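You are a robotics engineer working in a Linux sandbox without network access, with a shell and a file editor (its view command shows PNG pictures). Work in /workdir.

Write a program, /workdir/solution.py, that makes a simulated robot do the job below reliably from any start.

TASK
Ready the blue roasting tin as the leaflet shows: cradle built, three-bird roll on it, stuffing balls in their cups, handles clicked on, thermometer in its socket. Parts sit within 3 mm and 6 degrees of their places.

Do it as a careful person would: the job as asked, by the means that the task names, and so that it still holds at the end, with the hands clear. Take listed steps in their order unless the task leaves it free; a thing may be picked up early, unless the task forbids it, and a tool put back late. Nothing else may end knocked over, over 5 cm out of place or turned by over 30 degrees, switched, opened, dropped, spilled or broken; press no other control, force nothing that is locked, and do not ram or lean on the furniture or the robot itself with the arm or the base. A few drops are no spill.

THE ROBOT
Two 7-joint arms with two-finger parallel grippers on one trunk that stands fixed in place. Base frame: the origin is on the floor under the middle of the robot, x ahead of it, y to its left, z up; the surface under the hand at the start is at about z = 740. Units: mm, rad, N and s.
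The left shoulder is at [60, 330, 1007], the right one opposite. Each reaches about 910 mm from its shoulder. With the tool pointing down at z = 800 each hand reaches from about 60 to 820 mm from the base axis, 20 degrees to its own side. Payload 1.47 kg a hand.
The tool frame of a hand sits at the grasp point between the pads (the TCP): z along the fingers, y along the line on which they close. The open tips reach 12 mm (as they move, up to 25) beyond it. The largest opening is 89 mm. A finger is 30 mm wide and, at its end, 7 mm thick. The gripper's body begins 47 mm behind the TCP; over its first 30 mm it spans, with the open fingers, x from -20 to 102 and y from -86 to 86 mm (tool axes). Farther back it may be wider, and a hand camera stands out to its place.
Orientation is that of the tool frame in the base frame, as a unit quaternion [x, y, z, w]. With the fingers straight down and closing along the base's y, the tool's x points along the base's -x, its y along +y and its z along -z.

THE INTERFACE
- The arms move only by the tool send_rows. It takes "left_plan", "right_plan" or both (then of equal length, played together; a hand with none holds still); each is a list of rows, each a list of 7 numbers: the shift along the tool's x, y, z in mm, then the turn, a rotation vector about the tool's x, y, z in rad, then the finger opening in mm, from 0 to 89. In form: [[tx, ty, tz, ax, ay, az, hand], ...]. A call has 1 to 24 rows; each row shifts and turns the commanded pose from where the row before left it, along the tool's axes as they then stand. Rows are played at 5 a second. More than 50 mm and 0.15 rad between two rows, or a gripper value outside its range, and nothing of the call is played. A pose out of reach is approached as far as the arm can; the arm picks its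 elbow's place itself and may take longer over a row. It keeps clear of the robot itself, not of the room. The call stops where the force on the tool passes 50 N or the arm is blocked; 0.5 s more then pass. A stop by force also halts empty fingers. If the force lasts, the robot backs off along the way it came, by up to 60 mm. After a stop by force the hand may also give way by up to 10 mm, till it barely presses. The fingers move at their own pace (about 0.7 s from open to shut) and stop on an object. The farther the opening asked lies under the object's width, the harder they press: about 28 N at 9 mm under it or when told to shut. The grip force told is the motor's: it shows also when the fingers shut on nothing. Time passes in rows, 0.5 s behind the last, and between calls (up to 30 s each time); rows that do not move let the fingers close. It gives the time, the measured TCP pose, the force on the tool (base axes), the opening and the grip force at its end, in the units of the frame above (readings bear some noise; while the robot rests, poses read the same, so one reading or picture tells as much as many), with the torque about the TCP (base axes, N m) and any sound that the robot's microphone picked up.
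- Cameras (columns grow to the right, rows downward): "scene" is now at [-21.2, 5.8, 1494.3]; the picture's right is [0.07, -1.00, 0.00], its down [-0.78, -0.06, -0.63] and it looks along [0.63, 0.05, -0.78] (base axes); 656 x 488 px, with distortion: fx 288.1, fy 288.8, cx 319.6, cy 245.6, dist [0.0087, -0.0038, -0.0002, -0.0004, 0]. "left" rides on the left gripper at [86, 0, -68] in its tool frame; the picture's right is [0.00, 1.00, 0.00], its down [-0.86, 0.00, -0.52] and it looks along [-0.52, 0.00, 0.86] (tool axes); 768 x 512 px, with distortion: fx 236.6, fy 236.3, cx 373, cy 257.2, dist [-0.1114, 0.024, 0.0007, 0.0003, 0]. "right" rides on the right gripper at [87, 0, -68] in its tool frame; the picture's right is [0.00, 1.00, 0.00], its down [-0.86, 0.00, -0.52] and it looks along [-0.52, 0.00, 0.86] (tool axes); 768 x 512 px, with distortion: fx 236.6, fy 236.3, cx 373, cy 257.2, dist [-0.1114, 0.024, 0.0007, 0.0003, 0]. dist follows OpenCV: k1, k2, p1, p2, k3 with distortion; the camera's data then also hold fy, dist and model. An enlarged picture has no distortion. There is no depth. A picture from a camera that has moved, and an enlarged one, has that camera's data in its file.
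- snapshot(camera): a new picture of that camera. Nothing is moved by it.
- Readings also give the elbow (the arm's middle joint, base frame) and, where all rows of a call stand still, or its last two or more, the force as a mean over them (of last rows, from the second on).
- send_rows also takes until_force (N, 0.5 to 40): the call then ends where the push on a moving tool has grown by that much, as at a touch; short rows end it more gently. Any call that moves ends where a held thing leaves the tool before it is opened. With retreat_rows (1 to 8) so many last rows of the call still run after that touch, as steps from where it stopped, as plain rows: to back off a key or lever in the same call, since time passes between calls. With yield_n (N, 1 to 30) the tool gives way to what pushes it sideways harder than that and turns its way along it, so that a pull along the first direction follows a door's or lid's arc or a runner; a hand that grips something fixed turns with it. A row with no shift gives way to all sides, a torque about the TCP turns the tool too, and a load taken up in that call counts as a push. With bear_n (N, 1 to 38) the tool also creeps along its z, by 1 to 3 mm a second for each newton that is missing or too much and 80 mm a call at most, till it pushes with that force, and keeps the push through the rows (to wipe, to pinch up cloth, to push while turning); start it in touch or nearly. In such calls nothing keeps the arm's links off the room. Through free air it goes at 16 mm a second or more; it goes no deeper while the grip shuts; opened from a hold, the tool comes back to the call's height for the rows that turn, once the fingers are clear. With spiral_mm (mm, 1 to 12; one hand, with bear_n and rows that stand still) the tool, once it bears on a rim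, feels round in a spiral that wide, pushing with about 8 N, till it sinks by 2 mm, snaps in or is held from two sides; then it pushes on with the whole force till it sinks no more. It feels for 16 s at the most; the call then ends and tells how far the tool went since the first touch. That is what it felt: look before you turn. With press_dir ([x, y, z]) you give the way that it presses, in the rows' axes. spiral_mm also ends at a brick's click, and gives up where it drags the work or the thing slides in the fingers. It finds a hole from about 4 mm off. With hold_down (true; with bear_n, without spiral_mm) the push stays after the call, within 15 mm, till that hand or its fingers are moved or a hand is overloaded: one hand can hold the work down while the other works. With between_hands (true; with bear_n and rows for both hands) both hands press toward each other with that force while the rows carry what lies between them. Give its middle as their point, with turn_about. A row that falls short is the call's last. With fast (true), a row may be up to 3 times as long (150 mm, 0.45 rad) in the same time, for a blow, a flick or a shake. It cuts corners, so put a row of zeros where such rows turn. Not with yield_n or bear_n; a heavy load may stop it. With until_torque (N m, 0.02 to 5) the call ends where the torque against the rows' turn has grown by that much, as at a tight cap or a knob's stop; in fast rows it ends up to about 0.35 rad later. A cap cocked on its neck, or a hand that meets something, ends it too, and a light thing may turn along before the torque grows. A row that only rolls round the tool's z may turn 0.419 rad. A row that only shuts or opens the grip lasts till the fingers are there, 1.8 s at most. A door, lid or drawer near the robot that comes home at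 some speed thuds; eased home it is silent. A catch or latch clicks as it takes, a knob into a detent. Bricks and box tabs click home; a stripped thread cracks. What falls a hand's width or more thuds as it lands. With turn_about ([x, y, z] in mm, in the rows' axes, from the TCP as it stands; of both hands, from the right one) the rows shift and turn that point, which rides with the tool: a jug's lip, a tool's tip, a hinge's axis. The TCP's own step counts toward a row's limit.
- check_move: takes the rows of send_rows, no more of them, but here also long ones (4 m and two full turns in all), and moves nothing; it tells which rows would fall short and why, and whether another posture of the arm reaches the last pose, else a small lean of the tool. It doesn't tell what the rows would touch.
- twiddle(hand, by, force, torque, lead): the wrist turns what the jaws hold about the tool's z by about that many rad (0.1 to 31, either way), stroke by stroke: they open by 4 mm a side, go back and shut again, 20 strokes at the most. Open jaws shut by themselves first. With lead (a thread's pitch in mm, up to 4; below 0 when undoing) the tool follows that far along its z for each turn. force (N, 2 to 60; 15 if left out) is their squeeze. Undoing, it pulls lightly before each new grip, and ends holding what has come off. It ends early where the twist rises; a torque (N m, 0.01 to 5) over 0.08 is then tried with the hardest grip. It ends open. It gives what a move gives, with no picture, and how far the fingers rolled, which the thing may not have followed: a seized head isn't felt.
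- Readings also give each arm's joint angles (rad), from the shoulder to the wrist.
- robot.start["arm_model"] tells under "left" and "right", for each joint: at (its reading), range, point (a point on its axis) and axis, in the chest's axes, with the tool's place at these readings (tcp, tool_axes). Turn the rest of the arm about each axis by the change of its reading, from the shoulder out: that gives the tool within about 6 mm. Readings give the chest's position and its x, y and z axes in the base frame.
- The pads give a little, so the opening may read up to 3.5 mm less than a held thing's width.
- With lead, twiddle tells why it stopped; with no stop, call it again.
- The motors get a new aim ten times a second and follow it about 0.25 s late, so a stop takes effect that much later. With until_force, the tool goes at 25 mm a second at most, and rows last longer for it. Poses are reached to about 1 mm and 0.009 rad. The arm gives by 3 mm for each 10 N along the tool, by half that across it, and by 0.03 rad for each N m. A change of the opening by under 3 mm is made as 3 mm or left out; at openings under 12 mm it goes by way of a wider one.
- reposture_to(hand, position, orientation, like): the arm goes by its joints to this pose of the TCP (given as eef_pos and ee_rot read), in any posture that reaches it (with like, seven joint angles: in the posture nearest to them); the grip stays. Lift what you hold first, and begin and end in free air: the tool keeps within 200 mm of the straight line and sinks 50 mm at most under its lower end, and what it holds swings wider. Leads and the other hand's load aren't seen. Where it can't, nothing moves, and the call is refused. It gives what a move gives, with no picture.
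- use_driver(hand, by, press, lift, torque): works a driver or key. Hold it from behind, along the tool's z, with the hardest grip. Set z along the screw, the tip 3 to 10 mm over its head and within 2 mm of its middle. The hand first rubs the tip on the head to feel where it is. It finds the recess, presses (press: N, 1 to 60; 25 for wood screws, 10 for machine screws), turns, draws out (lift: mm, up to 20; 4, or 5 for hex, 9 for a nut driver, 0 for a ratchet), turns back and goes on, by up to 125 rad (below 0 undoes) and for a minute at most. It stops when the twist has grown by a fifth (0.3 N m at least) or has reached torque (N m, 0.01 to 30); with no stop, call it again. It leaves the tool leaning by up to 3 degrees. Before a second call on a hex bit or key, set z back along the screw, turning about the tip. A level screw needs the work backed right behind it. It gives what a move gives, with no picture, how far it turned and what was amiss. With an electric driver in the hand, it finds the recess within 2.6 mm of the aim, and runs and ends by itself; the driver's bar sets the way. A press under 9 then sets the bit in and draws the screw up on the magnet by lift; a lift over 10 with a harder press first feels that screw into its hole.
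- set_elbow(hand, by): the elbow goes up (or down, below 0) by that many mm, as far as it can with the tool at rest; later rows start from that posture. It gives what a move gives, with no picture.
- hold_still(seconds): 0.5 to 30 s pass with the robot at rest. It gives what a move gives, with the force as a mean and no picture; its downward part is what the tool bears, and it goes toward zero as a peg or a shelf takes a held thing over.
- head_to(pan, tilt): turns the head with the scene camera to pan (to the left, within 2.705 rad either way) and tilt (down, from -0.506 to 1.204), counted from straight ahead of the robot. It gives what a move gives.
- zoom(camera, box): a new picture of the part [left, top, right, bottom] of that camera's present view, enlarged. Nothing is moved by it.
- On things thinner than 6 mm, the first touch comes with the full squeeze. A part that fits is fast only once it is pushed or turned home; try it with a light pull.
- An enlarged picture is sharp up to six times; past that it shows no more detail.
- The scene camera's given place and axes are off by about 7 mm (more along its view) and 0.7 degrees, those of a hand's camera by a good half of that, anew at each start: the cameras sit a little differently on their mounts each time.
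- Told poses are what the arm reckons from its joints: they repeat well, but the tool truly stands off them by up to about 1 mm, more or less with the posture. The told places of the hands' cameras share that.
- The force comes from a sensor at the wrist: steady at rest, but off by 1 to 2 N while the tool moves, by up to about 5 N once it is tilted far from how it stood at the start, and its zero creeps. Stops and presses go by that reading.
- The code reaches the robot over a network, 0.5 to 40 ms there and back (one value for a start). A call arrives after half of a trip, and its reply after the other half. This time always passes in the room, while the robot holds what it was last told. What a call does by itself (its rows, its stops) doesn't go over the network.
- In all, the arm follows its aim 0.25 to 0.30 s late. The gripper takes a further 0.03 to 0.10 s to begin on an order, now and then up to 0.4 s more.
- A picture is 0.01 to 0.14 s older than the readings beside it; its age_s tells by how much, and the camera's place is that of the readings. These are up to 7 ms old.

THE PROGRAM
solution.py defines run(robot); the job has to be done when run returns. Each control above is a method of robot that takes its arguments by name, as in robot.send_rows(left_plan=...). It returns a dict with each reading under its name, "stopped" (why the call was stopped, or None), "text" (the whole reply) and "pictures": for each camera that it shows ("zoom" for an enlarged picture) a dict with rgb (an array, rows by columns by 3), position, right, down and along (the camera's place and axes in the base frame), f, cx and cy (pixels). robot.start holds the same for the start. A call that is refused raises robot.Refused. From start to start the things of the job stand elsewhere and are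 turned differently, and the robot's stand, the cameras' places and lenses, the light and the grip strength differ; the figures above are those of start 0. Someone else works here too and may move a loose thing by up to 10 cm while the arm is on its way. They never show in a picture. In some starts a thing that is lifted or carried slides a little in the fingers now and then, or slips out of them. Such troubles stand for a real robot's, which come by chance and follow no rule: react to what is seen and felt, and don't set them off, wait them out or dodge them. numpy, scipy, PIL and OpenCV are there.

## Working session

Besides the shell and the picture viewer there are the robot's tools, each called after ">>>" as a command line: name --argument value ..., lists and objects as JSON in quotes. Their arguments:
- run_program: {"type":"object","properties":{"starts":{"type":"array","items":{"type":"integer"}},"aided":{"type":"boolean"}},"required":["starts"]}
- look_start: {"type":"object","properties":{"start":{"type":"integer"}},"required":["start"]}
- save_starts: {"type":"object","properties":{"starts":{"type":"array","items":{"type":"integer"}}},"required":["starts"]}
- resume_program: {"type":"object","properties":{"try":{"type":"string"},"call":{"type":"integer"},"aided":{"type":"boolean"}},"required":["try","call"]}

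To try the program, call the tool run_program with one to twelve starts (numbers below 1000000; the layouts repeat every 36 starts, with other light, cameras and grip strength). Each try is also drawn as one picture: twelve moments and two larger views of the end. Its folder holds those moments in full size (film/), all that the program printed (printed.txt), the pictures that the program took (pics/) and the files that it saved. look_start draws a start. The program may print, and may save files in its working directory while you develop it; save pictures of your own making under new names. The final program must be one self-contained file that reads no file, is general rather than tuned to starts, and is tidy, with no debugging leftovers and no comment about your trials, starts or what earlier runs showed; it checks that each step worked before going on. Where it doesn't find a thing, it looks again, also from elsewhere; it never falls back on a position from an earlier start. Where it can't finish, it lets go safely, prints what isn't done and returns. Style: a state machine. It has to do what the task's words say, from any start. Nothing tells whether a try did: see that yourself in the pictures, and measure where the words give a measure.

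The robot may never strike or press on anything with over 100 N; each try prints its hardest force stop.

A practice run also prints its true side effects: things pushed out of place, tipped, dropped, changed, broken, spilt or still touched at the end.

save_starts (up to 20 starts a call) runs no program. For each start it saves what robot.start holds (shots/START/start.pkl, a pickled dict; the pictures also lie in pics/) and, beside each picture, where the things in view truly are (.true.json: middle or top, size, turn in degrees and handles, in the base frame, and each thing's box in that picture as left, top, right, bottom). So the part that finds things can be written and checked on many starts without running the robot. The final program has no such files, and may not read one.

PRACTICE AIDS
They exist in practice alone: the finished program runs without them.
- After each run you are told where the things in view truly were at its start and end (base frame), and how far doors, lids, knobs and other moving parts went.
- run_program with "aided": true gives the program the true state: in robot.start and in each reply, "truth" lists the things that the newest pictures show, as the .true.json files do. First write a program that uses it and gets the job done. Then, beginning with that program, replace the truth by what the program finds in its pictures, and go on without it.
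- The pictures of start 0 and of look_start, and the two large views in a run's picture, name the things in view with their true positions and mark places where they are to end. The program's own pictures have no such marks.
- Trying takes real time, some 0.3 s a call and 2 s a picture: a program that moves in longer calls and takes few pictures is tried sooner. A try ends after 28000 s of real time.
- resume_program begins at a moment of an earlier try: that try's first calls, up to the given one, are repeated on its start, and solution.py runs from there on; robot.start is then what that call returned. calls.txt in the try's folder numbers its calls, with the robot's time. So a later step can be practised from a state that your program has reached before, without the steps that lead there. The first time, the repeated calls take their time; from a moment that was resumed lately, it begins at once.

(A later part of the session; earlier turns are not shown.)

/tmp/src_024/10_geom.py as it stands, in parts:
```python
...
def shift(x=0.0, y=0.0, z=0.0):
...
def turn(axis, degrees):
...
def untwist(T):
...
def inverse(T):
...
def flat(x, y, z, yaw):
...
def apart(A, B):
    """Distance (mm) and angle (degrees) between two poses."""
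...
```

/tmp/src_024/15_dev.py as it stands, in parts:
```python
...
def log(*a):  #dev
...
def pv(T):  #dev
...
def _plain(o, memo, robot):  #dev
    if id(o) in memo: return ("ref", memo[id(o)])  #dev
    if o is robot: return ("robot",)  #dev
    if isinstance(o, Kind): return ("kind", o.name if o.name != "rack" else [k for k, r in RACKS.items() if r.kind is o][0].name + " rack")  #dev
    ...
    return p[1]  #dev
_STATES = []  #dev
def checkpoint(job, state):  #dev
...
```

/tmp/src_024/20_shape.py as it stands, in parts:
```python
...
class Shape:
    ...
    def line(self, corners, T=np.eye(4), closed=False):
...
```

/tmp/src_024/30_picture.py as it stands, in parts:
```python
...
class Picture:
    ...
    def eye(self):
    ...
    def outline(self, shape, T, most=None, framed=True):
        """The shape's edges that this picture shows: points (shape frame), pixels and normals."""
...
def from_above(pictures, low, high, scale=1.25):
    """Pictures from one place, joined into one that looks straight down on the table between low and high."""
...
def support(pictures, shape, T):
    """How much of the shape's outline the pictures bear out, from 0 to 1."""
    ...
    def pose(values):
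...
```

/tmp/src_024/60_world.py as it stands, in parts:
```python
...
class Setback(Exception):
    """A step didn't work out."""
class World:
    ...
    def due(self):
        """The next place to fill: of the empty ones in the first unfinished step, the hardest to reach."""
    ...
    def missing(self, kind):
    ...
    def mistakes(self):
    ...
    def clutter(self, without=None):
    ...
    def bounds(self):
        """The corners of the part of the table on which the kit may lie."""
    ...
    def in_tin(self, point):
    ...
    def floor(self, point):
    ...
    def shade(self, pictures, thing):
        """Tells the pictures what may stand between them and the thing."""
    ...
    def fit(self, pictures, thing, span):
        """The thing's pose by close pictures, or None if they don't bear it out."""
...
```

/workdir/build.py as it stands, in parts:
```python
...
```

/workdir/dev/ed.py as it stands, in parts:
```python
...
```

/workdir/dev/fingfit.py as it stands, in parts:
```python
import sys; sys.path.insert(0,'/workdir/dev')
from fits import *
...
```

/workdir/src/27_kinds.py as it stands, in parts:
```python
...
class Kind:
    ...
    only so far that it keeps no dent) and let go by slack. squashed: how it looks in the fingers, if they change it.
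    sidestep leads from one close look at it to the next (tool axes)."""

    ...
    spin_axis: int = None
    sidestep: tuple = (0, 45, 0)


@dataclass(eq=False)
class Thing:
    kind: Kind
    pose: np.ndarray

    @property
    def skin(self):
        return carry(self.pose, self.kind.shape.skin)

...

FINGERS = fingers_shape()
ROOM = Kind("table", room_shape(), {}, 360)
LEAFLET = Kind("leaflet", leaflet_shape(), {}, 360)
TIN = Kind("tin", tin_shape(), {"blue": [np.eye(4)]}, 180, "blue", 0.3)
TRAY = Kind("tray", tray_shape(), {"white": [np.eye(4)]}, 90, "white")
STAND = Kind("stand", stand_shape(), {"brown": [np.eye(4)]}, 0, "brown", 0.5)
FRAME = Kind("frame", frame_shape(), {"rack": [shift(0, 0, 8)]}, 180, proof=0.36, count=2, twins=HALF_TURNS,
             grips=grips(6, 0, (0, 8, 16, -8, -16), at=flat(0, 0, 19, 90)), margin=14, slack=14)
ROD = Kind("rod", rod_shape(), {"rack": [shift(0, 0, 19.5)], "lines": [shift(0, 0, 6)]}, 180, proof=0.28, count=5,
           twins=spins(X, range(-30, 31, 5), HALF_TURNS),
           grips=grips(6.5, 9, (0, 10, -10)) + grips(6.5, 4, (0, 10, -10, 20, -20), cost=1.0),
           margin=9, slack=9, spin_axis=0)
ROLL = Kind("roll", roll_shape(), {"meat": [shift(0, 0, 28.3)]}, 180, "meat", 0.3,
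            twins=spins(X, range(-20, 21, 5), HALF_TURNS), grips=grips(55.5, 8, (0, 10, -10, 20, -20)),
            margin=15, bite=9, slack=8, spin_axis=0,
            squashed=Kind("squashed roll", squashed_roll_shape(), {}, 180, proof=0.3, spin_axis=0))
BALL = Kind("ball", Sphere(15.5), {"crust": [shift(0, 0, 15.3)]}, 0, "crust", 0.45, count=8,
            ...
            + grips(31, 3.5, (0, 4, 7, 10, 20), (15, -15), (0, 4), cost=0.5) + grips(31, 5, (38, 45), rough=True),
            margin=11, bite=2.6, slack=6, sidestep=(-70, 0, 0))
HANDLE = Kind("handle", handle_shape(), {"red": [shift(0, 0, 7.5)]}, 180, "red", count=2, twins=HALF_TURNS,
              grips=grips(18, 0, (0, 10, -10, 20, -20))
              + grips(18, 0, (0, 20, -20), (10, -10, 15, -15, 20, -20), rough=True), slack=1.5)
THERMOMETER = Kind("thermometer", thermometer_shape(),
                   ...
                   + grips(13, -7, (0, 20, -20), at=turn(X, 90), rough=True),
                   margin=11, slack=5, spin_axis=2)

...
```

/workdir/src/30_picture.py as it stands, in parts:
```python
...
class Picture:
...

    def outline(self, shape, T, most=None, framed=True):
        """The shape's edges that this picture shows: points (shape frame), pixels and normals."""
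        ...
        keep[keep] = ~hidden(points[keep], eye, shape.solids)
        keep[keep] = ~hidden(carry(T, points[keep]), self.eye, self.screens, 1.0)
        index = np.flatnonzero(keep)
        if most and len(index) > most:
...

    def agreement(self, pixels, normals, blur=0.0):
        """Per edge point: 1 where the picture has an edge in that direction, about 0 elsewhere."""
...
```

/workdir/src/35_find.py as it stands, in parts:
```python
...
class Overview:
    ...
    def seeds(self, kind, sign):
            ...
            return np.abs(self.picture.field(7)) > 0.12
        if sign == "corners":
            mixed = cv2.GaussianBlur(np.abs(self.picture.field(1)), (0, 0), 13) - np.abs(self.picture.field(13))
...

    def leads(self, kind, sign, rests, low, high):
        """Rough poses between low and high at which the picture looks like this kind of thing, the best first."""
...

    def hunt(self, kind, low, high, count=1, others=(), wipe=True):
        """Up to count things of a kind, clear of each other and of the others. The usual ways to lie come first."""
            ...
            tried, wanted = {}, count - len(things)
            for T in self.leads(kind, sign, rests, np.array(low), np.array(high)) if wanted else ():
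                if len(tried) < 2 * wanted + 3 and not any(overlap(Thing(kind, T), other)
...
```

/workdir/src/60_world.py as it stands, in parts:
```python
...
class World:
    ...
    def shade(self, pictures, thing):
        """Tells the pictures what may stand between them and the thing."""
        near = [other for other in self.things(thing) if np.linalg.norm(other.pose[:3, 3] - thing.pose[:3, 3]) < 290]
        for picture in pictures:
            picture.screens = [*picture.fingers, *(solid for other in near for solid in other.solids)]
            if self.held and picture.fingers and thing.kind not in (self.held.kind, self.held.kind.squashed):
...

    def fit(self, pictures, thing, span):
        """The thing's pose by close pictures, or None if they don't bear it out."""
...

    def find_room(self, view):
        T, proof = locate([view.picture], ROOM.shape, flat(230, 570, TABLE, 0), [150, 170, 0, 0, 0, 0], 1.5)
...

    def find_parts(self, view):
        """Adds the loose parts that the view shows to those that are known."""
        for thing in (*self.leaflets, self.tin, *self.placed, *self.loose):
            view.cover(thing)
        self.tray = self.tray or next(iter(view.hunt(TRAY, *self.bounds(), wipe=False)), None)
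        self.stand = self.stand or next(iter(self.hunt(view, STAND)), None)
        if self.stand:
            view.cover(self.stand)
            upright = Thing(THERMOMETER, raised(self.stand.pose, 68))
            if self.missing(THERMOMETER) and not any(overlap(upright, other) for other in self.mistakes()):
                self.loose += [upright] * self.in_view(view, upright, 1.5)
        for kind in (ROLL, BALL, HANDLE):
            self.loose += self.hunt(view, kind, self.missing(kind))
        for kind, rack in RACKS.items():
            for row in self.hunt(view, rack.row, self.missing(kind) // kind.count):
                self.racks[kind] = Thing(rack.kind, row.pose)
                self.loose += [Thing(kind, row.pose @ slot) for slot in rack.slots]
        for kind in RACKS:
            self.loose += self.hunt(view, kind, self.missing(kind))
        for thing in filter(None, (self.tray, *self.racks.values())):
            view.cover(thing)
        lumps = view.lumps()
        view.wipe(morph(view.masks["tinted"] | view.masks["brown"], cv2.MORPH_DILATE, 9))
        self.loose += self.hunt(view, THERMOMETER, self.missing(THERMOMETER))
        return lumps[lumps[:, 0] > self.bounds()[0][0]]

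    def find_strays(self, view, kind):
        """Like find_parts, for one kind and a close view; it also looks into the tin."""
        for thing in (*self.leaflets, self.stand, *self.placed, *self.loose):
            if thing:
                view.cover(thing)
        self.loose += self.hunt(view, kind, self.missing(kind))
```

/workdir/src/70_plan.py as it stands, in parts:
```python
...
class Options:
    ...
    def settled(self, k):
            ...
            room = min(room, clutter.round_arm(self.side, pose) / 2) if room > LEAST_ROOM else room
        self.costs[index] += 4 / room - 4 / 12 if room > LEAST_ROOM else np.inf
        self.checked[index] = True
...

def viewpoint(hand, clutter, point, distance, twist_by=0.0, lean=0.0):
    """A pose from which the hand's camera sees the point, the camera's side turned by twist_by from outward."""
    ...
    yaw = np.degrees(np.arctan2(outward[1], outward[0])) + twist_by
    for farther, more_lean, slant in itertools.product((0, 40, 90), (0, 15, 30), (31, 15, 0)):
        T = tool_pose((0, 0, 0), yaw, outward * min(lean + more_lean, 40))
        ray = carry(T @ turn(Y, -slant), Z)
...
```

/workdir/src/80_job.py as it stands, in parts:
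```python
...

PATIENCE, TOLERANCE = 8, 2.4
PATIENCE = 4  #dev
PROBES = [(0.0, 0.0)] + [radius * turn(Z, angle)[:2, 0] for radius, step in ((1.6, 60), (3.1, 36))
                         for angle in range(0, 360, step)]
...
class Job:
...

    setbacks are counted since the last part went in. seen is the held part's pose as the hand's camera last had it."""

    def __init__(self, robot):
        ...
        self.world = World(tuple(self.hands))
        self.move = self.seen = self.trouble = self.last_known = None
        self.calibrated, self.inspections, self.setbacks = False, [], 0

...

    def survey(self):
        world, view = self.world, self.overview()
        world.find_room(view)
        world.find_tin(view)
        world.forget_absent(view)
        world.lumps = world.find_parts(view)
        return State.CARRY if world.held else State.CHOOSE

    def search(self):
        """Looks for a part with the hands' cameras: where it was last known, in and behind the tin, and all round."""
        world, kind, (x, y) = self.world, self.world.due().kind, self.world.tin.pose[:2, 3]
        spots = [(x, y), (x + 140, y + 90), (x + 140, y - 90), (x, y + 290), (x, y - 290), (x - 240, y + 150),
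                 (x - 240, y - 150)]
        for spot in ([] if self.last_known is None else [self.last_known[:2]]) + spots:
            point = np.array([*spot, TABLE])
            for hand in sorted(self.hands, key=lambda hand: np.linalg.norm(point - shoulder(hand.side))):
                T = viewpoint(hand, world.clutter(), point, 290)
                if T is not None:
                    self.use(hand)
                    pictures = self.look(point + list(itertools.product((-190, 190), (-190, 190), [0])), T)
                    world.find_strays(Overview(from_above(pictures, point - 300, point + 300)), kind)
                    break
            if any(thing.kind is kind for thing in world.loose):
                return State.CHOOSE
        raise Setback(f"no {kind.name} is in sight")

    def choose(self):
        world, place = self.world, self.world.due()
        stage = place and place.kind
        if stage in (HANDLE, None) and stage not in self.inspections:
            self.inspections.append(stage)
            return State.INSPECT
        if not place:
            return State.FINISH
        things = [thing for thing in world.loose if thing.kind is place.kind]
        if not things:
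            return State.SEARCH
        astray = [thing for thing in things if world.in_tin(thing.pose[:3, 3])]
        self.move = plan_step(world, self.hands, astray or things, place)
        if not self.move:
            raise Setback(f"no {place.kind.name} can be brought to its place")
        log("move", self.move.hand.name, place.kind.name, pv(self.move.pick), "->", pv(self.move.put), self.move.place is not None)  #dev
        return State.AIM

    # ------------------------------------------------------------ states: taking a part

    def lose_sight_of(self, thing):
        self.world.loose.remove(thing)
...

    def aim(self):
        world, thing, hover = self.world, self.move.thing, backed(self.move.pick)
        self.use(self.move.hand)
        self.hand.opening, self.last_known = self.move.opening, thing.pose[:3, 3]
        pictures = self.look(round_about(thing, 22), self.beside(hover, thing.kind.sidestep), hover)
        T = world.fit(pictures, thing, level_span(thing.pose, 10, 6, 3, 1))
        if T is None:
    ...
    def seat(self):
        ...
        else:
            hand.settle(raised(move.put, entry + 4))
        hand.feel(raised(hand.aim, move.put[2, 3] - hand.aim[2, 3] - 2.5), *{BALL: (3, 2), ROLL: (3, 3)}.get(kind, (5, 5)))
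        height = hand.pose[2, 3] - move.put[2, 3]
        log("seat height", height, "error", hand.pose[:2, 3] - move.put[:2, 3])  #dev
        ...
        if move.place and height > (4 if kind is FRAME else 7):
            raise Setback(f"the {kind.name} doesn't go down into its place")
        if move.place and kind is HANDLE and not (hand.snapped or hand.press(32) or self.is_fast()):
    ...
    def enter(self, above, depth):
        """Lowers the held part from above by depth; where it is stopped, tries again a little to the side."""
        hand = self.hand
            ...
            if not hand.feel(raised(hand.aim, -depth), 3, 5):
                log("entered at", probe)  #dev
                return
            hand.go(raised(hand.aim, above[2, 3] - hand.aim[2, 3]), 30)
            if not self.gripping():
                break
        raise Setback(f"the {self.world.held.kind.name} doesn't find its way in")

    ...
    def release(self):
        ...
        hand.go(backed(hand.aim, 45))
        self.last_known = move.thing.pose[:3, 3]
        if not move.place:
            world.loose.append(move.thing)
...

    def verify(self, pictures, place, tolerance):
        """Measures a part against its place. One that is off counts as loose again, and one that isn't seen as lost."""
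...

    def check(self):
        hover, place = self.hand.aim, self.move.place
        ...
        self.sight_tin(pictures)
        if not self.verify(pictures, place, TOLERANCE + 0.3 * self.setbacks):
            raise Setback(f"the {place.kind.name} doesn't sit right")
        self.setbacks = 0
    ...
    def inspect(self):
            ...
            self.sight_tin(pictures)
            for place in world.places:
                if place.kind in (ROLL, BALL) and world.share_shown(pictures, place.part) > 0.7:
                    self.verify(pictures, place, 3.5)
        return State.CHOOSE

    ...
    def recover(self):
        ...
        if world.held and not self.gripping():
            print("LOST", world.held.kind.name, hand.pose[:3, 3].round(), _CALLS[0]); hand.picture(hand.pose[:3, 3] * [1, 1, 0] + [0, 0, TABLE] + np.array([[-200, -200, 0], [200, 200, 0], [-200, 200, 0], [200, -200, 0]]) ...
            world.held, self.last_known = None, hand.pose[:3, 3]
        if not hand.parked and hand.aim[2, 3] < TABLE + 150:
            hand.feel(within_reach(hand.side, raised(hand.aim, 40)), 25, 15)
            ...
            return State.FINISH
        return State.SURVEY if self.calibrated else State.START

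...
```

```bash
cd /workdir && cat > /tmp/e2.py <<'E'
import sys; sys.path.insert(0,'/workdir/dev')
from ed import *
# ---- fit with several spans
block('60','    def fit(self','    def find_room(','''    def fit(self, pictures, thing, *spans):
        """The thing's pose by close pictures, or None if they don't bear it out. A later span has to fit clearly better."""
        kind, best, needed = thing.kind, None, thing.kind.proof
        self.shade(pictures, thing)
        for span in spans:
            T, proof = kind.locate(pictures, thing.pose, span)
            log("  fit", kind.name, pv(T), "moved", untwist(inverse(thing.pose) @ T), "proof", proof)  #dev
            _FITS.append((kind.name, [p.number for p in pictures], [p.pose for p in pictures], T, proof))  #dev
            if proof > needed:
                best, needed = T, proof + 0.07
        return best

''')
sub('27','''    sidestep: tuple = (0, 45, 0)
''','''    sidestep: tuple = (0, 45, 0)
    tumbles: list = ()

    def locate(self, pictures, T, span, grain=0.7):
        span = np.array(span, float)
        if self is BALL:
            return locate_ball(pictures, T, span)
        if self.spin_axis is not None:
            span[3 + self.spin_axis] = 0
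        return locate(pictures, self.shape, T, span, grain)
''')
sub('27','''    sidestep leads from one close look at it to the next (tool axes)."""''','''    sidestep leads from one close look at it to the next (tool axes). tumbles: more ways it may lie after a fall."""''')
sub('27','''             grips=grips(6, 0, (0, 8, 16, -8, -16), at=flat(0, 0, 19, 90)), margin=14, slack=14)''',
'''             grips=grips(6, 0, (0, 8, 16, -8, -16), at=flat(0, 0, 19, 90)) + POST_GRIPS, margin=14, slack=14,
             tumbles=[shift(0, 0, z) @ turn(Y, tilt) for z, tilt in ((1, 0), (3, 25), (3, 50), (3, 70), (3.5, 90), (22, 104))])''')
sub('27','''FINGERS = fingers_shape()
''','''FINGERS = fingers_shape()
POST_GRIPS = [grip for y, (pitch, offset, depth) in itertools.product((52.3, -52.3), (
    (0, 0, 4), (25, 0, 8), (-25, 0, 8), (45, 15, 3), (-45, -15, 3), (55, 15, 2.6), (-55, -15, 2.6), (80, 8, 1.5), (-80, -8, 1.5)))
              for grip in grips(11, depth, (pitch,), offsets=(offset,), at=shift(0, y, 58), rough=True)]
''')
sub('27','''           margin=9, slack=9, spin_axis=0)''','''           margin=9, slack=9, spin_axis=0, tumbles=[shift(0, 0, z) @ turn(Y, tilt) for z, tilt in ((40, 0), (28, 12), (28, -12))])''')
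sub('27','''           grips=grips(6.5, 9, (0, 10, -10)) + grips(6.5, 4, (0, 10, -10, 20, -20), cost=1.0),
''','''           grips=grips(6.5, 9, (0, 10, -10)) + grips(6.5, 4, (0, 10, -10, 20, -20), cost=1.0)
           + grips(6.5, 4, (0, 15, -15), offsets=(20, -20, 40, -40, 60, -60), rough=True),
''')
sub('27','''            margin=15, bite=9, slack=8, spin_axis=0,
''','''            margin=15, bite=9, slack=8, spin_axis=0, tumbles=[shift(0, 0, 60)],
''')
sub('27','''bite=2.6, slack=6, sidestep=(-70, 0, 0))''','''bite=2.6, slack=6, sidestep=(-70, 0, 0), tumbles=[shift(0, 0, 50)])''')
sub('27','''(10, -10, 15, -15, 20, -20), rough=True), slack=1.5)''','''(10, -10, 15, -15, 20, -20), rough=True), slack=1.5,
              tumbles=[shift(0, 0, 9) @ turn(X, 90), shift(0, 0, 45), shift(0, 0, 25) @ turn(Y, 15), shift(0, 0, 25) @ turn(Y, -15)])''')
sub('27','''                   margin=11, slack=5, spin_axis=2)''','''                   margin=11, slack=5, spin_axis=2, tumbles=[shift(0, 0, 6.7) @ turn(Y, 180), shift(0, 0, 25) @ turn(Y, 125)])
PARTS = FRAME, ROD, ROLL, BALL, HANDLE, THERMOMETER''')

# ---- job flow
sub('80','''self.move = self.seen = self.trouble = self.last_known = None
        self.calibrated, self.inspections, self.setbacks = False, [], 0''','''self.move = self.seen = self.trouble = None
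        self.calibrated, self.inspections, self.leads, self.setbacks = False, [], [], 0''')
sub('80','''    setbacks are counted since the last part went in. seen is the held part's pose as the hand's camera last had it."""''',
'''    setbacks are counted since the last part went in. seen is the held part's pose as the hand's camera last had it.
    leads are spots at which a missing part may be."""''')
block('80','    def survey(self):','    def choose(self):','''    def survey(self):
        world, view = self.world, self.overview()
        world.find_room(view)
        world.find_tin(view)
        world.forget_absent(view)
        self.leads = world.find_parts(view)
        if self.setbacks:
            self.leads += list(world.tin.pose[:2, 3] + ROUND_THE_TIN)
        return State.CARRY if world.held else State.CHOOSE

    def search(self):
        """Looks at the next lead with a hand's camera from several sides, for all that is missing or has shifted."""
        world, point = self.world, np.r_[self.leads.pop(0)[:2], TABLE]
        for hand in sorted(self.hands, key=lambda hand: np.linalg.norm(point - shoulder(hand.side)) - 150 * (hand is self.hand)):
            poses = [viewpoint(hand, world.clutter(), point, 290, twist_by) for twist_by in (65, 0, -65)]
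            poses = [T for T in poses if T is not None]
            if len(poses) > 1:
                self.use(hand)
                hand.opening = 89.0
                pictures = self.look(point + list(itertools.product((-170, 170), (-170, 170), [0])), *poses)
                log("searching", point, [p.number for p in pictures]); _SEARCHES.append((_plain(self, {}, self.robot), point, [(p.number, p.pose, p.tool, p.fingers) for p in pictures])); pickle.dump(_SEARCHES, open("searches.pkl", "wb"))  #dev
                world.take_stock(pictures)
                for kind in PARTS:
                    world.find_strays(pictures, point, kind)
                break
        return State.CHOOSE

''')
sub('15','_STATES = []  #dev','_STATES = []; _SEARCHES = []  #dev')
sub('80','''PROBES = [''','''ROUND_THE_TIN = [(0, 0), (-240, 130), (-240, -130), (0, 280), (0, -280), (170, 130), (170, -130), (-240, 360), (-240, -360)]
PROBES = [''')
block('80','    def choose(self):','        log("move"','''    def choose(self):
        world = self.world
        if self.leads and any(map(world.missing, PARTS)):
            return State.SEARCH
        world.adopt()
        place, self.leads = world.due(), []
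        stage = place and place.kind
        if stage in (HANDLE, None) and stage not in self.inspections:
            self.inspections.append(stage)
            return State.INSPECT
        if not place:
            return State.FINISH
        if world.missing(place.kind):
            raise Setback(f"a {place.kind.name} is not in sight")
        things = [thing for thing in world.loose if thing.kind is place.kind]
        astray = [thing for thing in things if world.in_tin(thing.pose[:3, 3])]
        self.move = plan_step(world, self.hands, astray or things, place) or plan_step(world, self.hands, things, place)
        if not self.move:
            self.lose_sight_of((astray or things)[0], "can't be brought to its place")
''')
block('80','    def lose_sight_of(','    def aim(','''    def lose_sight_of(self, thing, why="isn't where it was"):
        self.world.loose.remove(thing)
        self.world.doubts.append(thing)
        self.leads.append(thing.pose[:3, 3])
        raise Setback(f"the {thing.kind.name} {why}")

''')
sub('80','self.hand.opening, self.last_known = self.move.opening, thing.pose[:3, 3]','self.hand.opening = self.move.opening')
sub('80','level_span(thing.pose, 10, 6, 3, 1))','level_span(thing.pose, 10, 6, 3, 1), level_span(thing.pose, 6, 4, 6, 8))')
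sub('80','''        self.last_known = move.thing.pose[:3, 3]
''','')
block('80','    def verify(','    def check(','')
sub('80','''        if not self.verify(pictures, place, TOLERANCE + 0.3 * self.setbacks):
''','''        if not self.world.verify(pictures, place, TOLERANCE + 0.2 * self.setbacks):
            self.leads.append(self.world.tin.pose[:3, 3])
''')
sub('80','PATIENCE, TOLERANCE = 8, 2.4','PATIENCE, TOLERANCE = 8, 1.9')
sub('80','PATIENCE = 4  #dev','PATIENCE = 5  #dev')
sub('80','''            for place in world.places:
                if place.kind in (ROLL, BALL) and world.share_shown(pictures, place.part) > 0.7:
                    self.verify(pictures, place, 3.5)
''','''            world.verify_shown(pictures, (ROLL, BALL))
            self.leads.append(world.tin.pose[:3, 3])
''')
block('80','''            print("LOST"''','''        if not hand.parked and hand.aim[2, 3] < TABLE + 150''','''            print("LOST", world.held.kind.name, hand.pose[:3, 3].round(), _CALLS[0]); log("LOST", world.held.kind.name)  #dev
            world.held, self.leads = None, [hand.pose[:3, 3]]
''')
sub('80','''        return State.SURVEY if self.calibrated else State.START''','''        if not self.calibrated:
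            return State.START
        return State.CHOOSE if self.leads and not world.held else State.SURVEY''')
sub('80','''        else:
            hand.settle(raised(move.put, entry + 4))
''','''        elif move.place and kind is BALL:
            if self.enter(raised(move.put, 24), 19):
                hand.feel(raised(move.put, 5), 3, 2)
        else:
            hand.settle(raised(move.put, entry + 4))
''')
sub('80','''            raise Setback(f"the {kind.name} doesn't go down into its place")''','''            hand.failures.append(move.put)
            raise Setback(f"the {kind.name} doesn't go down into its place")''')
sub('80','''        """Lowers the held part from above by depth; where it is stopped, tries again a little to the side."""''','''        """Lowers the held part from above by depth; where it is stopped, tries again to the side. True if it had to."""''')
sub('80','''                log("entered at", probe)  #dev
                return
''','''                log("entered at", probe)  #dev
                return any(probe)
''')
sub('80','''        raise Setback(f"the {self.world.held.kind.name} doesn't find''','''        hand.failures.append(self.move.put)
        raise Setback(f"the {self.world.held.kind.name} doesn't find''')
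sub('70','4 / room - 4 / 12','6 / room - 6 / 12')
sub('70','def viewpoint(hand, clutter, point, distance, twist_by=0.0, lean=0.0):','def viewpoint(hand, clutter, point, distance, twist_by=0.0):')
sub('70','''    for farther, more_lean, slant in itertools.product((0, 40, 90), (0, 15, 30), (31, 15, 0)):
        T = tool_pose((0, 0, 0), yaw, outward * min(lean + more_lean, 40))''','''    for farther, lean, slant in itertools.product((0, 40, 90), (0, 15, 30), (26, 13, 0)):
        T = tool_pose((0, 0, 0), yaw, outward * lean)''')

# ---- world
block('60','''    def find_parts(self''',None,'''    def find_parts(self, view):
        """Adds the loose parts that the view shows clearly to those that are known. Returns spots that need a close look."""
        for thing in (*self.leaflets, self.tin, *self.placed, *self.loose):
            view.cover(thing)
        self.tray = self.tray or next(iter(view.hunt(TRAY, *self.bounds(), wipe=False)), None)
        self.stand = self.stand or next(iter(self.hunt(view, STAND)), None)
        if self.stand:
            view.cover(self.stand)
        for kind in (ROLL, BALL, HANDLE):
            self.loose += self.hunt(view, kind, self.missing(kind))
        for kind, rack in RACKS.items():
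            for row in self.hunt(view, rack.row, self.missing(kind) // kind.count):
                self.racks[kind] = Thing(rack.kind, row.pose)
                self.loose += [Thing(kind, row.pose @ slot) for slot in rack.slots]
        hints = [thing for kind in RACKS for thing in self.hunt(view, kind, self.missing(kind))]
        for thing in filter(None, (self.tray, *self.racks.values())):
            view.cover(thing)
        lumps = view.lumps()
        self.lumps = lumps[lumps[:, 0] > self.bounds()[0][0]]
        view.wipe(morph(view.masks["tinted"] | view.masks["brown"], cv2.MORPH_DILATE, 9))
        if self.missing(THERMOMETER):
            hints += filter(None, [self.stand, *self.hunt(view, THERMOMETER)])
        return [thing.pose[:3, 3] for thing in hints]

    def verify(self, pictures, place, tolerance):
        """Measures a part against its place. One that is off counts as loose again, and one that isn't seen as lost."""
        thing = place.part
        spans = [[6, 6, 1, 0, 0, 0]] if thing.kind is BALL else [[6, 6, 0, 0, 0, 3], [6, 6, 6, 3, 3, 3]]
        T = self.fit(pictures, thing, *spans)
        log("placed", thing.kind.name, None if T is None else untwist(inverse(thing.pose) @ T))  #dev
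        if T is not None:
            miss = np.linalg.norm((T - thing.pose)[:3, 3] * [1, 1, 0.6])
            if miss < tolerance or thing.kind is HANDLE:
                return True
            thing.pose = T
            self.loose.append(thing)
        place.part = None
        return False

    def verify_shown(self, pictures, kinds):
        for place in self.places:
            if place.part and place.kind in kinds and self.share_shown(pictures, place.part) > 0.65:
                self.verify(pictures, place, 3.0)

    def adopt(self):
        """Counts loose parts as placed that already sit in a place of the present step."""
        step = next((step for step in self.steps if not all(place.part for place in step)), [])
        for place, thing in itertools.product(step, self.loose):
            if not place.part and thing.kind is place.kind and thing.kind is not HANDLE and thing in self.loose:
                twins = self.tin.pose @ place.pose @ np.array(place.kind.twins)
                if any(distance < 1.5 and angle < 8 for distance, angle in (apart(T, thing.pose) for T in twins)):
                    self.loose.remove(thing)
                    place.part = thing

    def take_stock(self, pictures):
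        """Checks the known parts against close pictures; those that have gone count as missing."""
        for thing in list(self.loose):
            if self.share_shown(pictures, thing) > 0.65:
                T = self.fit(pictures, thing, level_span(thing.pose, 6, 4, 2, 1))
                if T is None:
                    self.loose.remove(thing)
                else:
                    thing.pose = T

    def find_strays(self, pictures, point, kind):
        """Adds the missing parts of a kind that these close pictures of the table round point show."""
        while self.missing(kind):
            found = strays(self, pictures, point, kind)
            log("strays", kind.name, [(pv(t.pose), round(float(p), 2)) for t, p in found[:4]])  #dev
            if not found or found[0][1] < kind.proof + 0.05:
                return
            thing = found[0][0]
            _FITS.append((kind.name, [p.number for p in pictures], [p.pose for p in pictures], thing.pose, found[0][1]))  #dev
            self.loose.append(thing)
            self.lumps = self.lumps[cKDTree(thing.skin[:, :2]).query(self.lumps[:, :2])[0] > 25]


def strays(world, pictures, point, kind):
    """Things of a kind that would account for what the known things leave unexplained, with their proof, the best first."""
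    known = world.things()
    world.shade(pictures, None)
    rests = [T for some in kind.rests.values() for T in some] + list(kind.tumbles)
    rests += [inverse(shift(0, 0, TABLE)) @ shift(0, 0, TABLE + 68)] * (kind is THERMOMETER)
    views = [picture.without(known) for picture in pictures]
    leads = []
    for picture in pictures:
        view = Overview(from_above([picture], point - 260, point + 260))
        view.picture.screens = picture.screens
        view.picture = view.picture.without(known)
        leads += view.leads(kind, kind.colour or "edges", rests, point[:2] - 190, point[:2] + 190, True)[:12]
    tried = {}
    for _, T in sorted(leads, key=lambda lead: -lead[0]):
        if len(tried) < 8 and not any(apart(T, other)[0] < 10 and apart(T, other)[1] < 15 for other in tried.values()):
            S, proof = kind.locate(views, T, level_span(T, 12, 6, 20, 12), 1.0)
            tried[Thing(kind, S), proof] = T
    others = world.loose + world.placed + world.mistakes()
    return sorted(((thing, proof) for thing, proof in tried
                   if not any(other.kind is kind and apart(other.pose, thing.pose)[0] < 5 for other in others)),
                  key=lambda find: -find[1])


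''')
sub('60','''        near = [other for other in self.things(thing) if np.linalg.norm(other.pose[:3, 3] - thing.pose[:3, 3]) < 290]
''','''        near = [other for other in self.things(thing)
                if thing and np.linalg.norm(other.pose[:3, 3] - thing.pose[:3, 3]) < 290]
''')
sub('30','''    def agreement(self''','''    def without(self, things):
        """A copy that lacks the edges which these things account for."""
        field, masks = self.field(0), np.zeros((12, *self.size[::-1]), np.uint8)
        for thing in things:
            _, pixels, normals = self.outline(thing.kind.shape, thing.pose)
            scale = self.scale(thing.pose[:3, 3])
            headings = np.rint(np.arctan2(normals[:, 1], normals[:, 0]) * 12 / np.pi).astype(int) % 12
            for pixel, along, heading in zip(pixels, 2 * scale * normals[:, ::-1] * [1, -1], headings):
                cv2.line(masks[heading], *np.rint([pixel - along, pixel + along]).astype(int).tolist(), 1, int(4 * scale) + 1)
        masks = masks | np.roll(masks, 1, 0) | np.roll(masks, -1, 0)
        headings = np.rint(np.angle(field) * 6 / np.pi).astype(int) % 12
        rest = copy.copy(self)
        rest.fields = {0: field * (np.take_along_axis(masks, headings[None], 0)[0] == 0)}
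        return rest

    def agreement(self''')
sub('35','''        if sign == "corners":''','''        if sign == "edges":
            return cv2.GaussianBlur(np.abs(self.picture.field(0)), (0, 0), 8) > 0.12
        if sign == "corners":''')
block('35','    def leads(self','    def hunt(self','''    def leads(self, kind, sign, rests, low, high, tumbled=False):
        """Scores and rough poses between low and high at which the picture looks like this kind of thing, the best first."""
        picture, shape, seeds = self.picture, kind.shape, self.seeds(kind, sign)
        middle, size = shape.skin.mean(0), np.ptp(shape.skin, axis=0).max()
        step, period = max(3.0, size / 55), 360 if tumbled and kind is FRAME else kind.period
        yaws = np.linspace(0, period, int(np.radians(period) * size / 3 / step) + 1, endpoint=False)
        grid = np.stack(np.meshgrid(np.arange(low[0], high[0], step), np.arange(low[1], high[1], step), [TABLE]), -1)
        grid, leads = grid.reshape(-1, 3), []
        field = np.pad(picture.field(0.4 * step * picture.scale(grid[0])), 1)
        for rest in rests:
            origins = grid[self.sample(seeds, grid + rest[:3, 3])]
            tiles = np.floor((origins[:, :2] - low) / (130 if tumbled else 260)) @ [100, 1]
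            for tile, yaw in itertools.product(np.unique(tiles), yaws):
                spots = origins[tiles == tile]
                T = flat(*spots.mean(0), yaw) @ rest
                offsets = (spots - spots.mean(0))[:, None]
                points, pixels, normals = picture.outline(shape, T, 70, framed=False, screened=False)
                scales = (picture.f / (picture.eye[2] - carry(T, points)[:, 2])).astype(np.float32)
                u, v = ((np.float32(pixels[:, k] + 1.5) - np.float32(offsets[..., 1 - k]) * scales)
                        .clip(0, picture.size[k] + 1).astype(np.int32) for k in (0, 1))
                scores = (field[v, u] @ np.complex64((normals @ [1, -1j]) ** 2)).real / max(len(points), 1)
                if kind.colour:
                    inner = carry(T, 0.85 * shape.skin[::len(shape.skin) // 30] + 0.15 * middle)
                    scores *= self.sample(self.masks[kind.colour], inner + offsets).mean(1)
                for _ in range(kind.count + 1):
                    k = scores.argmax()
                    leads.append((scores[k], shift(*offsets[k, 0]) @ T))
                    scores[np.linalg.norm(offsets[:, 0] - offsets[k, 0], axis=1) < 14] = -1
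        return sorted((lead for lead in leads if lead[0] > 0.25 * kind.proof), key=lambda lead: -lead[0])

''')
sub('35','for T in self.leads(kind, sign','for _, T in self.leads(kind, sign')
sub('30','def outline(self, shape, T, most=None, framed=True):','def outline(self, shape, T, most=None, framed=True, screened=True):')
sub('30','self.eye, self.screens, 1.0)\n        index','self.eye, self.screens * screened, 1.0)\n        index')
E
python3 /tmp/e2.py && cat > dev/x_drop.py <<'E'
DROP = {"frame": 0.5, "rod": 0.35, "roll": 0.6, "ball": 0.25, "handle": 0.5, "thermometer": 0.6}
_run0 = Job.run
def _run(job, state=State.START):
    import sys
    rng = np.random.default_rng(int(abs(job.hands[0].pose[0, 3]) * 1000 + job.robot.start["pictures"]["left"]["f"] * 1e3) + SEED)
    send, doom = job.robot.send_rows, {"at": None, "count": Counter()}
    lift0, carry0 = job.lift, job.carry
    class Wrapped:
        def __getattr__(s, k): return getattr(job.robot, k)
        def send_rows(s, **kw):
            if doom.get("now") and job.world.held:
                key = [k for k in kw if k.endswith("_plan")][0]; rows = kw[key]
                k = int(len(rows) * doom["u"]); gap = job.hand.gap
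                kw[key] = rows[:k] + [r[:6] + [min(gap + 14, 89.0)] for r in rows[k:k + 2]]
                r = dict(send(**kw)); r["stopped"] = "INJECTED: the held thing left the tool"; doom["now"] = doom["at"] = None
                return r
            return send(**kw)
    for h in job.hands: h.robot = Wrapped()
    def lift():
        name = job.world.held.kind.name; doom["at"] = None
        if rng.random() < DROP.get(name, 0) and job.setbacks == 0:
            doom["at"] = "lift" if rng.random() < 0.3 else "carry"; doom["u"] = rng.uniform(0.6, 0.99) if doom["at"] == "lift" else rng.uniform(0, 0.99)
        doom["now"] = doom["at"] == "lift"
        return lift0()
    def carry_():
        doom["now"] = doom["at"] == "carry"
        return carry0()
    Job.lift, Job.carry = lambda s: lift(), lambda s: carry_()
    _run0(job, state)
Job.run = _run
SEED = 0
E
sed -i 's/return ("robot",)  #dev/return ("robot",)  #dev\n    if type(o).__name__ == "Wrapped": return ("robot",)  #dev/' src/15_dev.py && python3 build.py && cat > /tmp/t1.py <<'E'
import sys; sys.path.insert(0,'/workdir/dev')
import v
from fingfit import *
v.log=print
# smoke test: calibration and the finder on old calibration pictures
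CS=pickle.load(open('/workdir/dev/cams.pkl','rb'))
for c in CS[16:21:2]:
    ps=pics(c)[:3]; t=time.time(); f=finger_views(ps)
    m,off,tip=calibrate((TIN.shape,[20,20,0,.2,.2,3],[(p,c[5],T) for p,T in zip(ps,c[3])]),(FINGERS,[.3,.3,.3,0,0,0],f))
    print(untwist(m),c[4],untwist(off),tip[:3,3],[round(support([p],FINGERS,T@tip),2) for p,T,_ in f],[round(support([p],TIN.shape,c[5]@off),2) for p in ps],round(time.time()-t,1))
from tinset import state
job=state('024_start13',0); w=job.world
for p in ps: p.number=0
view=Overview(from_above([load('024_start13/',n) for n in zooms('024_start13')[:6]],(120,-560),(1000,700)))
keep=w.loose; w.loose=[]; t=time.time(); print(w.find_parts(view),len(w.loose),time.time()-t); w.loose=keep
for kind in PARTS:
    th=min((x for x in keep if x.kind is kind),key=lambda x:np.linalg.norm(x.pose[:2,3]-c[5][:2,3])); w.loose=[x for x in keep if x is not th]; t=time.time()
    print(kind.name,pv(th.pose)); w.find_strays(ps,np.r_[th.pose[:2,3]*.7+.3*c[5][:2,3],740],kind); print(round(time.time()-t,1))
E
python3 /tmp/t1.py 2>&1 | cut -c1-330 | grep -v "^  found"
```

```text
2295 lines
[-0.32 -3.71  3.34  0.28 -0.09  0.1 ] [-1.47 -3.3   3.27  0.36  0.19 -0.36] [-0.06  0.06  0.   -0.08  0.04 -0.48] [-0.64  0.18  0.41] [np.float64(0.81), np.float64(0.75), np.float64(0.78)] [np.float64(0.73), np.float64(0.73), np.float64(0.7)] 1.0
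[ 1.14 -4.77 -4.11  0.01 -0.18  0.07] [ 2.24 -4.32 -4.16  0.09 -0.43  0.55] [0.13 0.27 0.   0.01 0.15 0.54] [-0.43  0.22 -0.24] [np.float64(0.77), np.float64(0.71), np.float64(0.79)] [np.float64(0.76), np.float64(0.71), np.float64(0.77)] 1.1
[ 0.25 -2.53  5.22 -0.27 -0.15  0.19] [-0.67 -2.26  5.17 -0.22  0.1  -0.3 ] [ 0.2  -0.04  0.   -0.02 -0.08 -0.49] [-0.38 -0.08 -0.04] [np.float64(0.71), np.float64(0.79), np.float64(0.52)] [np.float64(0.65), np.float64(0.63), np.float64(0.61)] 1.0
roll meat [0.43]
ball crust [0.77, 0.68, 0.68, 0.64, 0.67, 0.63, 0.69, 0.68, 0.38, 0.27, 0.25, 0.24]
handle red [0.84, 0.83]
frames rack [0.58, 0.11, 0.19, 0.1, 0.1]
rods rack [0.44, 0.12, 0.05, 0.06]
thermometer corners [0.57, 0.4, 0.37, 0.27, 0.3]
[array([726.53, -10.73, 740.  ]), array([744.02, -66.2 , 760.97])] 18 12.866609811782837
frame (460.3 251.9 748.0 yaw 96.8 z 0.000 0.000 1.000)
strays frame [('(367.3 68.8 739.0 yaw -77.6 z -0.043 -0.007 0.999)', 0.24), ('(376.7 70.9 736.6 yaw 102.4 z -0.117 -0.024 0.993)', 0.23), ('(362.8 67.7 717.5 yaw 102.3 z -0.105 -0.020 0.994)', 0.23), ('(374.9 68.9 723.8 yaw -76.0 z -0.173 -0.040 0.984)', 0.23)]
81.7
rod (615.7 358.1 759.5 yaw 94.8 z 0.000 0.000 1.000)
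strays rod [('(601.6 389.6 733.3 yaw 97.7 z -0.014 0.152 0.988)', 0.47), ('(569.4 201.4 745.4 yaw 175.0 z -0.097 0.009 0.995)', 0.35), ('(575.0 196.8 750.2 yaw 0.9 z 0.008 0.000 1.000)', 0.33), ('(575.1 196.8 750.3 yaw 1.0 z 0.008 0.000 1.000)', 0.33)]
15.0
roll (633.8 -242.9 772.3 yaw 90.3 z 0.000 0.000 1.000)
strays roll [('(627.0 -257.4 751.0 yaw 93.2 z -0.002 0.019 1.000)', 0.37), ('(646.2 -246.1 779.3 yaw 83.3 z -0.036 -0.276 0.960)', 0.33), ('(629.7 -242.4 753.3 yaw 92.1 z -0.004 -0.147 0.989)', 0.28), ('(650.9 -209.3 752.7 yaw 83.3 z 0.031 0.234 0.972)', 0.19)]
2.8
ball (402.7 -9.3 755.3 yaw 0.0 z 0.000 0.000 1.000)
strays ball [('(406.2 -3.4 753.7 yaw 0.0 z 0.000 0.000 1.000)', 1.0), ('(340.1 23.7 757.5 yaw 0.0 z 0.000 0.000 1.000)', 1.0), ('(340.0 23.7 757.5 yaw 0.0 z 0.000 0.000 1.000)', 1.0), ('(429.5 -16.5 790.0 yaw 0.0 z 0.000 0.000 1.000)', 0.0)]
0.8
handle (395.1 360.2 747.5 yaw 2.9 z 0.000 0.000 1.000)
strays handle [('(337.9 369.7 735.3 yaw 114.7 z -0.119 0.284 0.951)', 0.46), ('(359.4 323.6 762.6 yaw 115.0 z -0.081 0.306 0.948)', 0.44), ('(346.9 349.9 744.9 yaw 114.6 z -0.067 0.194 0.979)', 0.35), ('(336.1 374.8 757.3 yaw 115.9 z 0.899 0.438 0.011)', 0.34)]
2.4
thermometer (726.0 -54.4 760.9 yaw 82.5 z 0.060 0.963 0.263)
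strays thermometer [('(865.3 13.1 759.7 yaw 103.9 z -0.220 0.968 0.117)', 0.61), ('(723.2 -52.6 760.5 yaw 82.5 z 0.092 0.961 0.261)', 0.5), ('(809.4 -1.4 763.9 yaw 98.2 z -0.116 0.989 0.097)', 0.43), ('(800.3 -1.7 762.3 yaw 106.1 z -0.211 0.967 0.145)', 0.42)]
12.1
```

```bash
cd /workdir && python3 - <<'E'
s=open('dev/x_drop.py').read()
s=s.replace('''    lift0, carry0''','''    names = list(DROP); first = FIRST[int(job.robot.start["pictures"]["left"]["f"] * 1e3 + SEED) % len(FIRST)]
    print("drops from", names[first])
    for n in names[:first]: DROP[n] = 0
    DROP[names[first]] = max(DROP[names[first]], 0.5 + 0.4 * (first != 3 and first != 1))
    lift0, carry0''').replace("SEED = 0","SEED = 0; FIRST = [0, 1, 1, 2, 3, 4, 0]")
open('dev/x_drop.py','w').write(s)
import sys; sys.path.insert(0,'dev')
from ed import *
sub('60','''    known = world.things()
    world.shade(pictures, None)''','''    known = world.things()
    for picture in pictures:
        picture.screens = [*picture.fingers, *(solid for board in world.leaflets for solid in board.solids)]''')
sub('60','''        near = [other for other in self.things(thing)
                if thing and np.linalg.norm(other.pose[:3, 3] - thing.pose[:3, 3]) < 290]
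''','''        near = [other for other in self.things(thing) if np.linalg.norm(other.pose[:3, 3] - thing.pose[:3, 3]) < 290]
''')
sub('60','''        view.picture = view.picture.without(known)
''','''        view.picture = view.picture.without(known)
        view.free = view.free.copy()
        for board in world.leaflets:
            view.cover(board)
''')
E
python3 build.py dev/x_drop.py
```

```text
2335 lines
```

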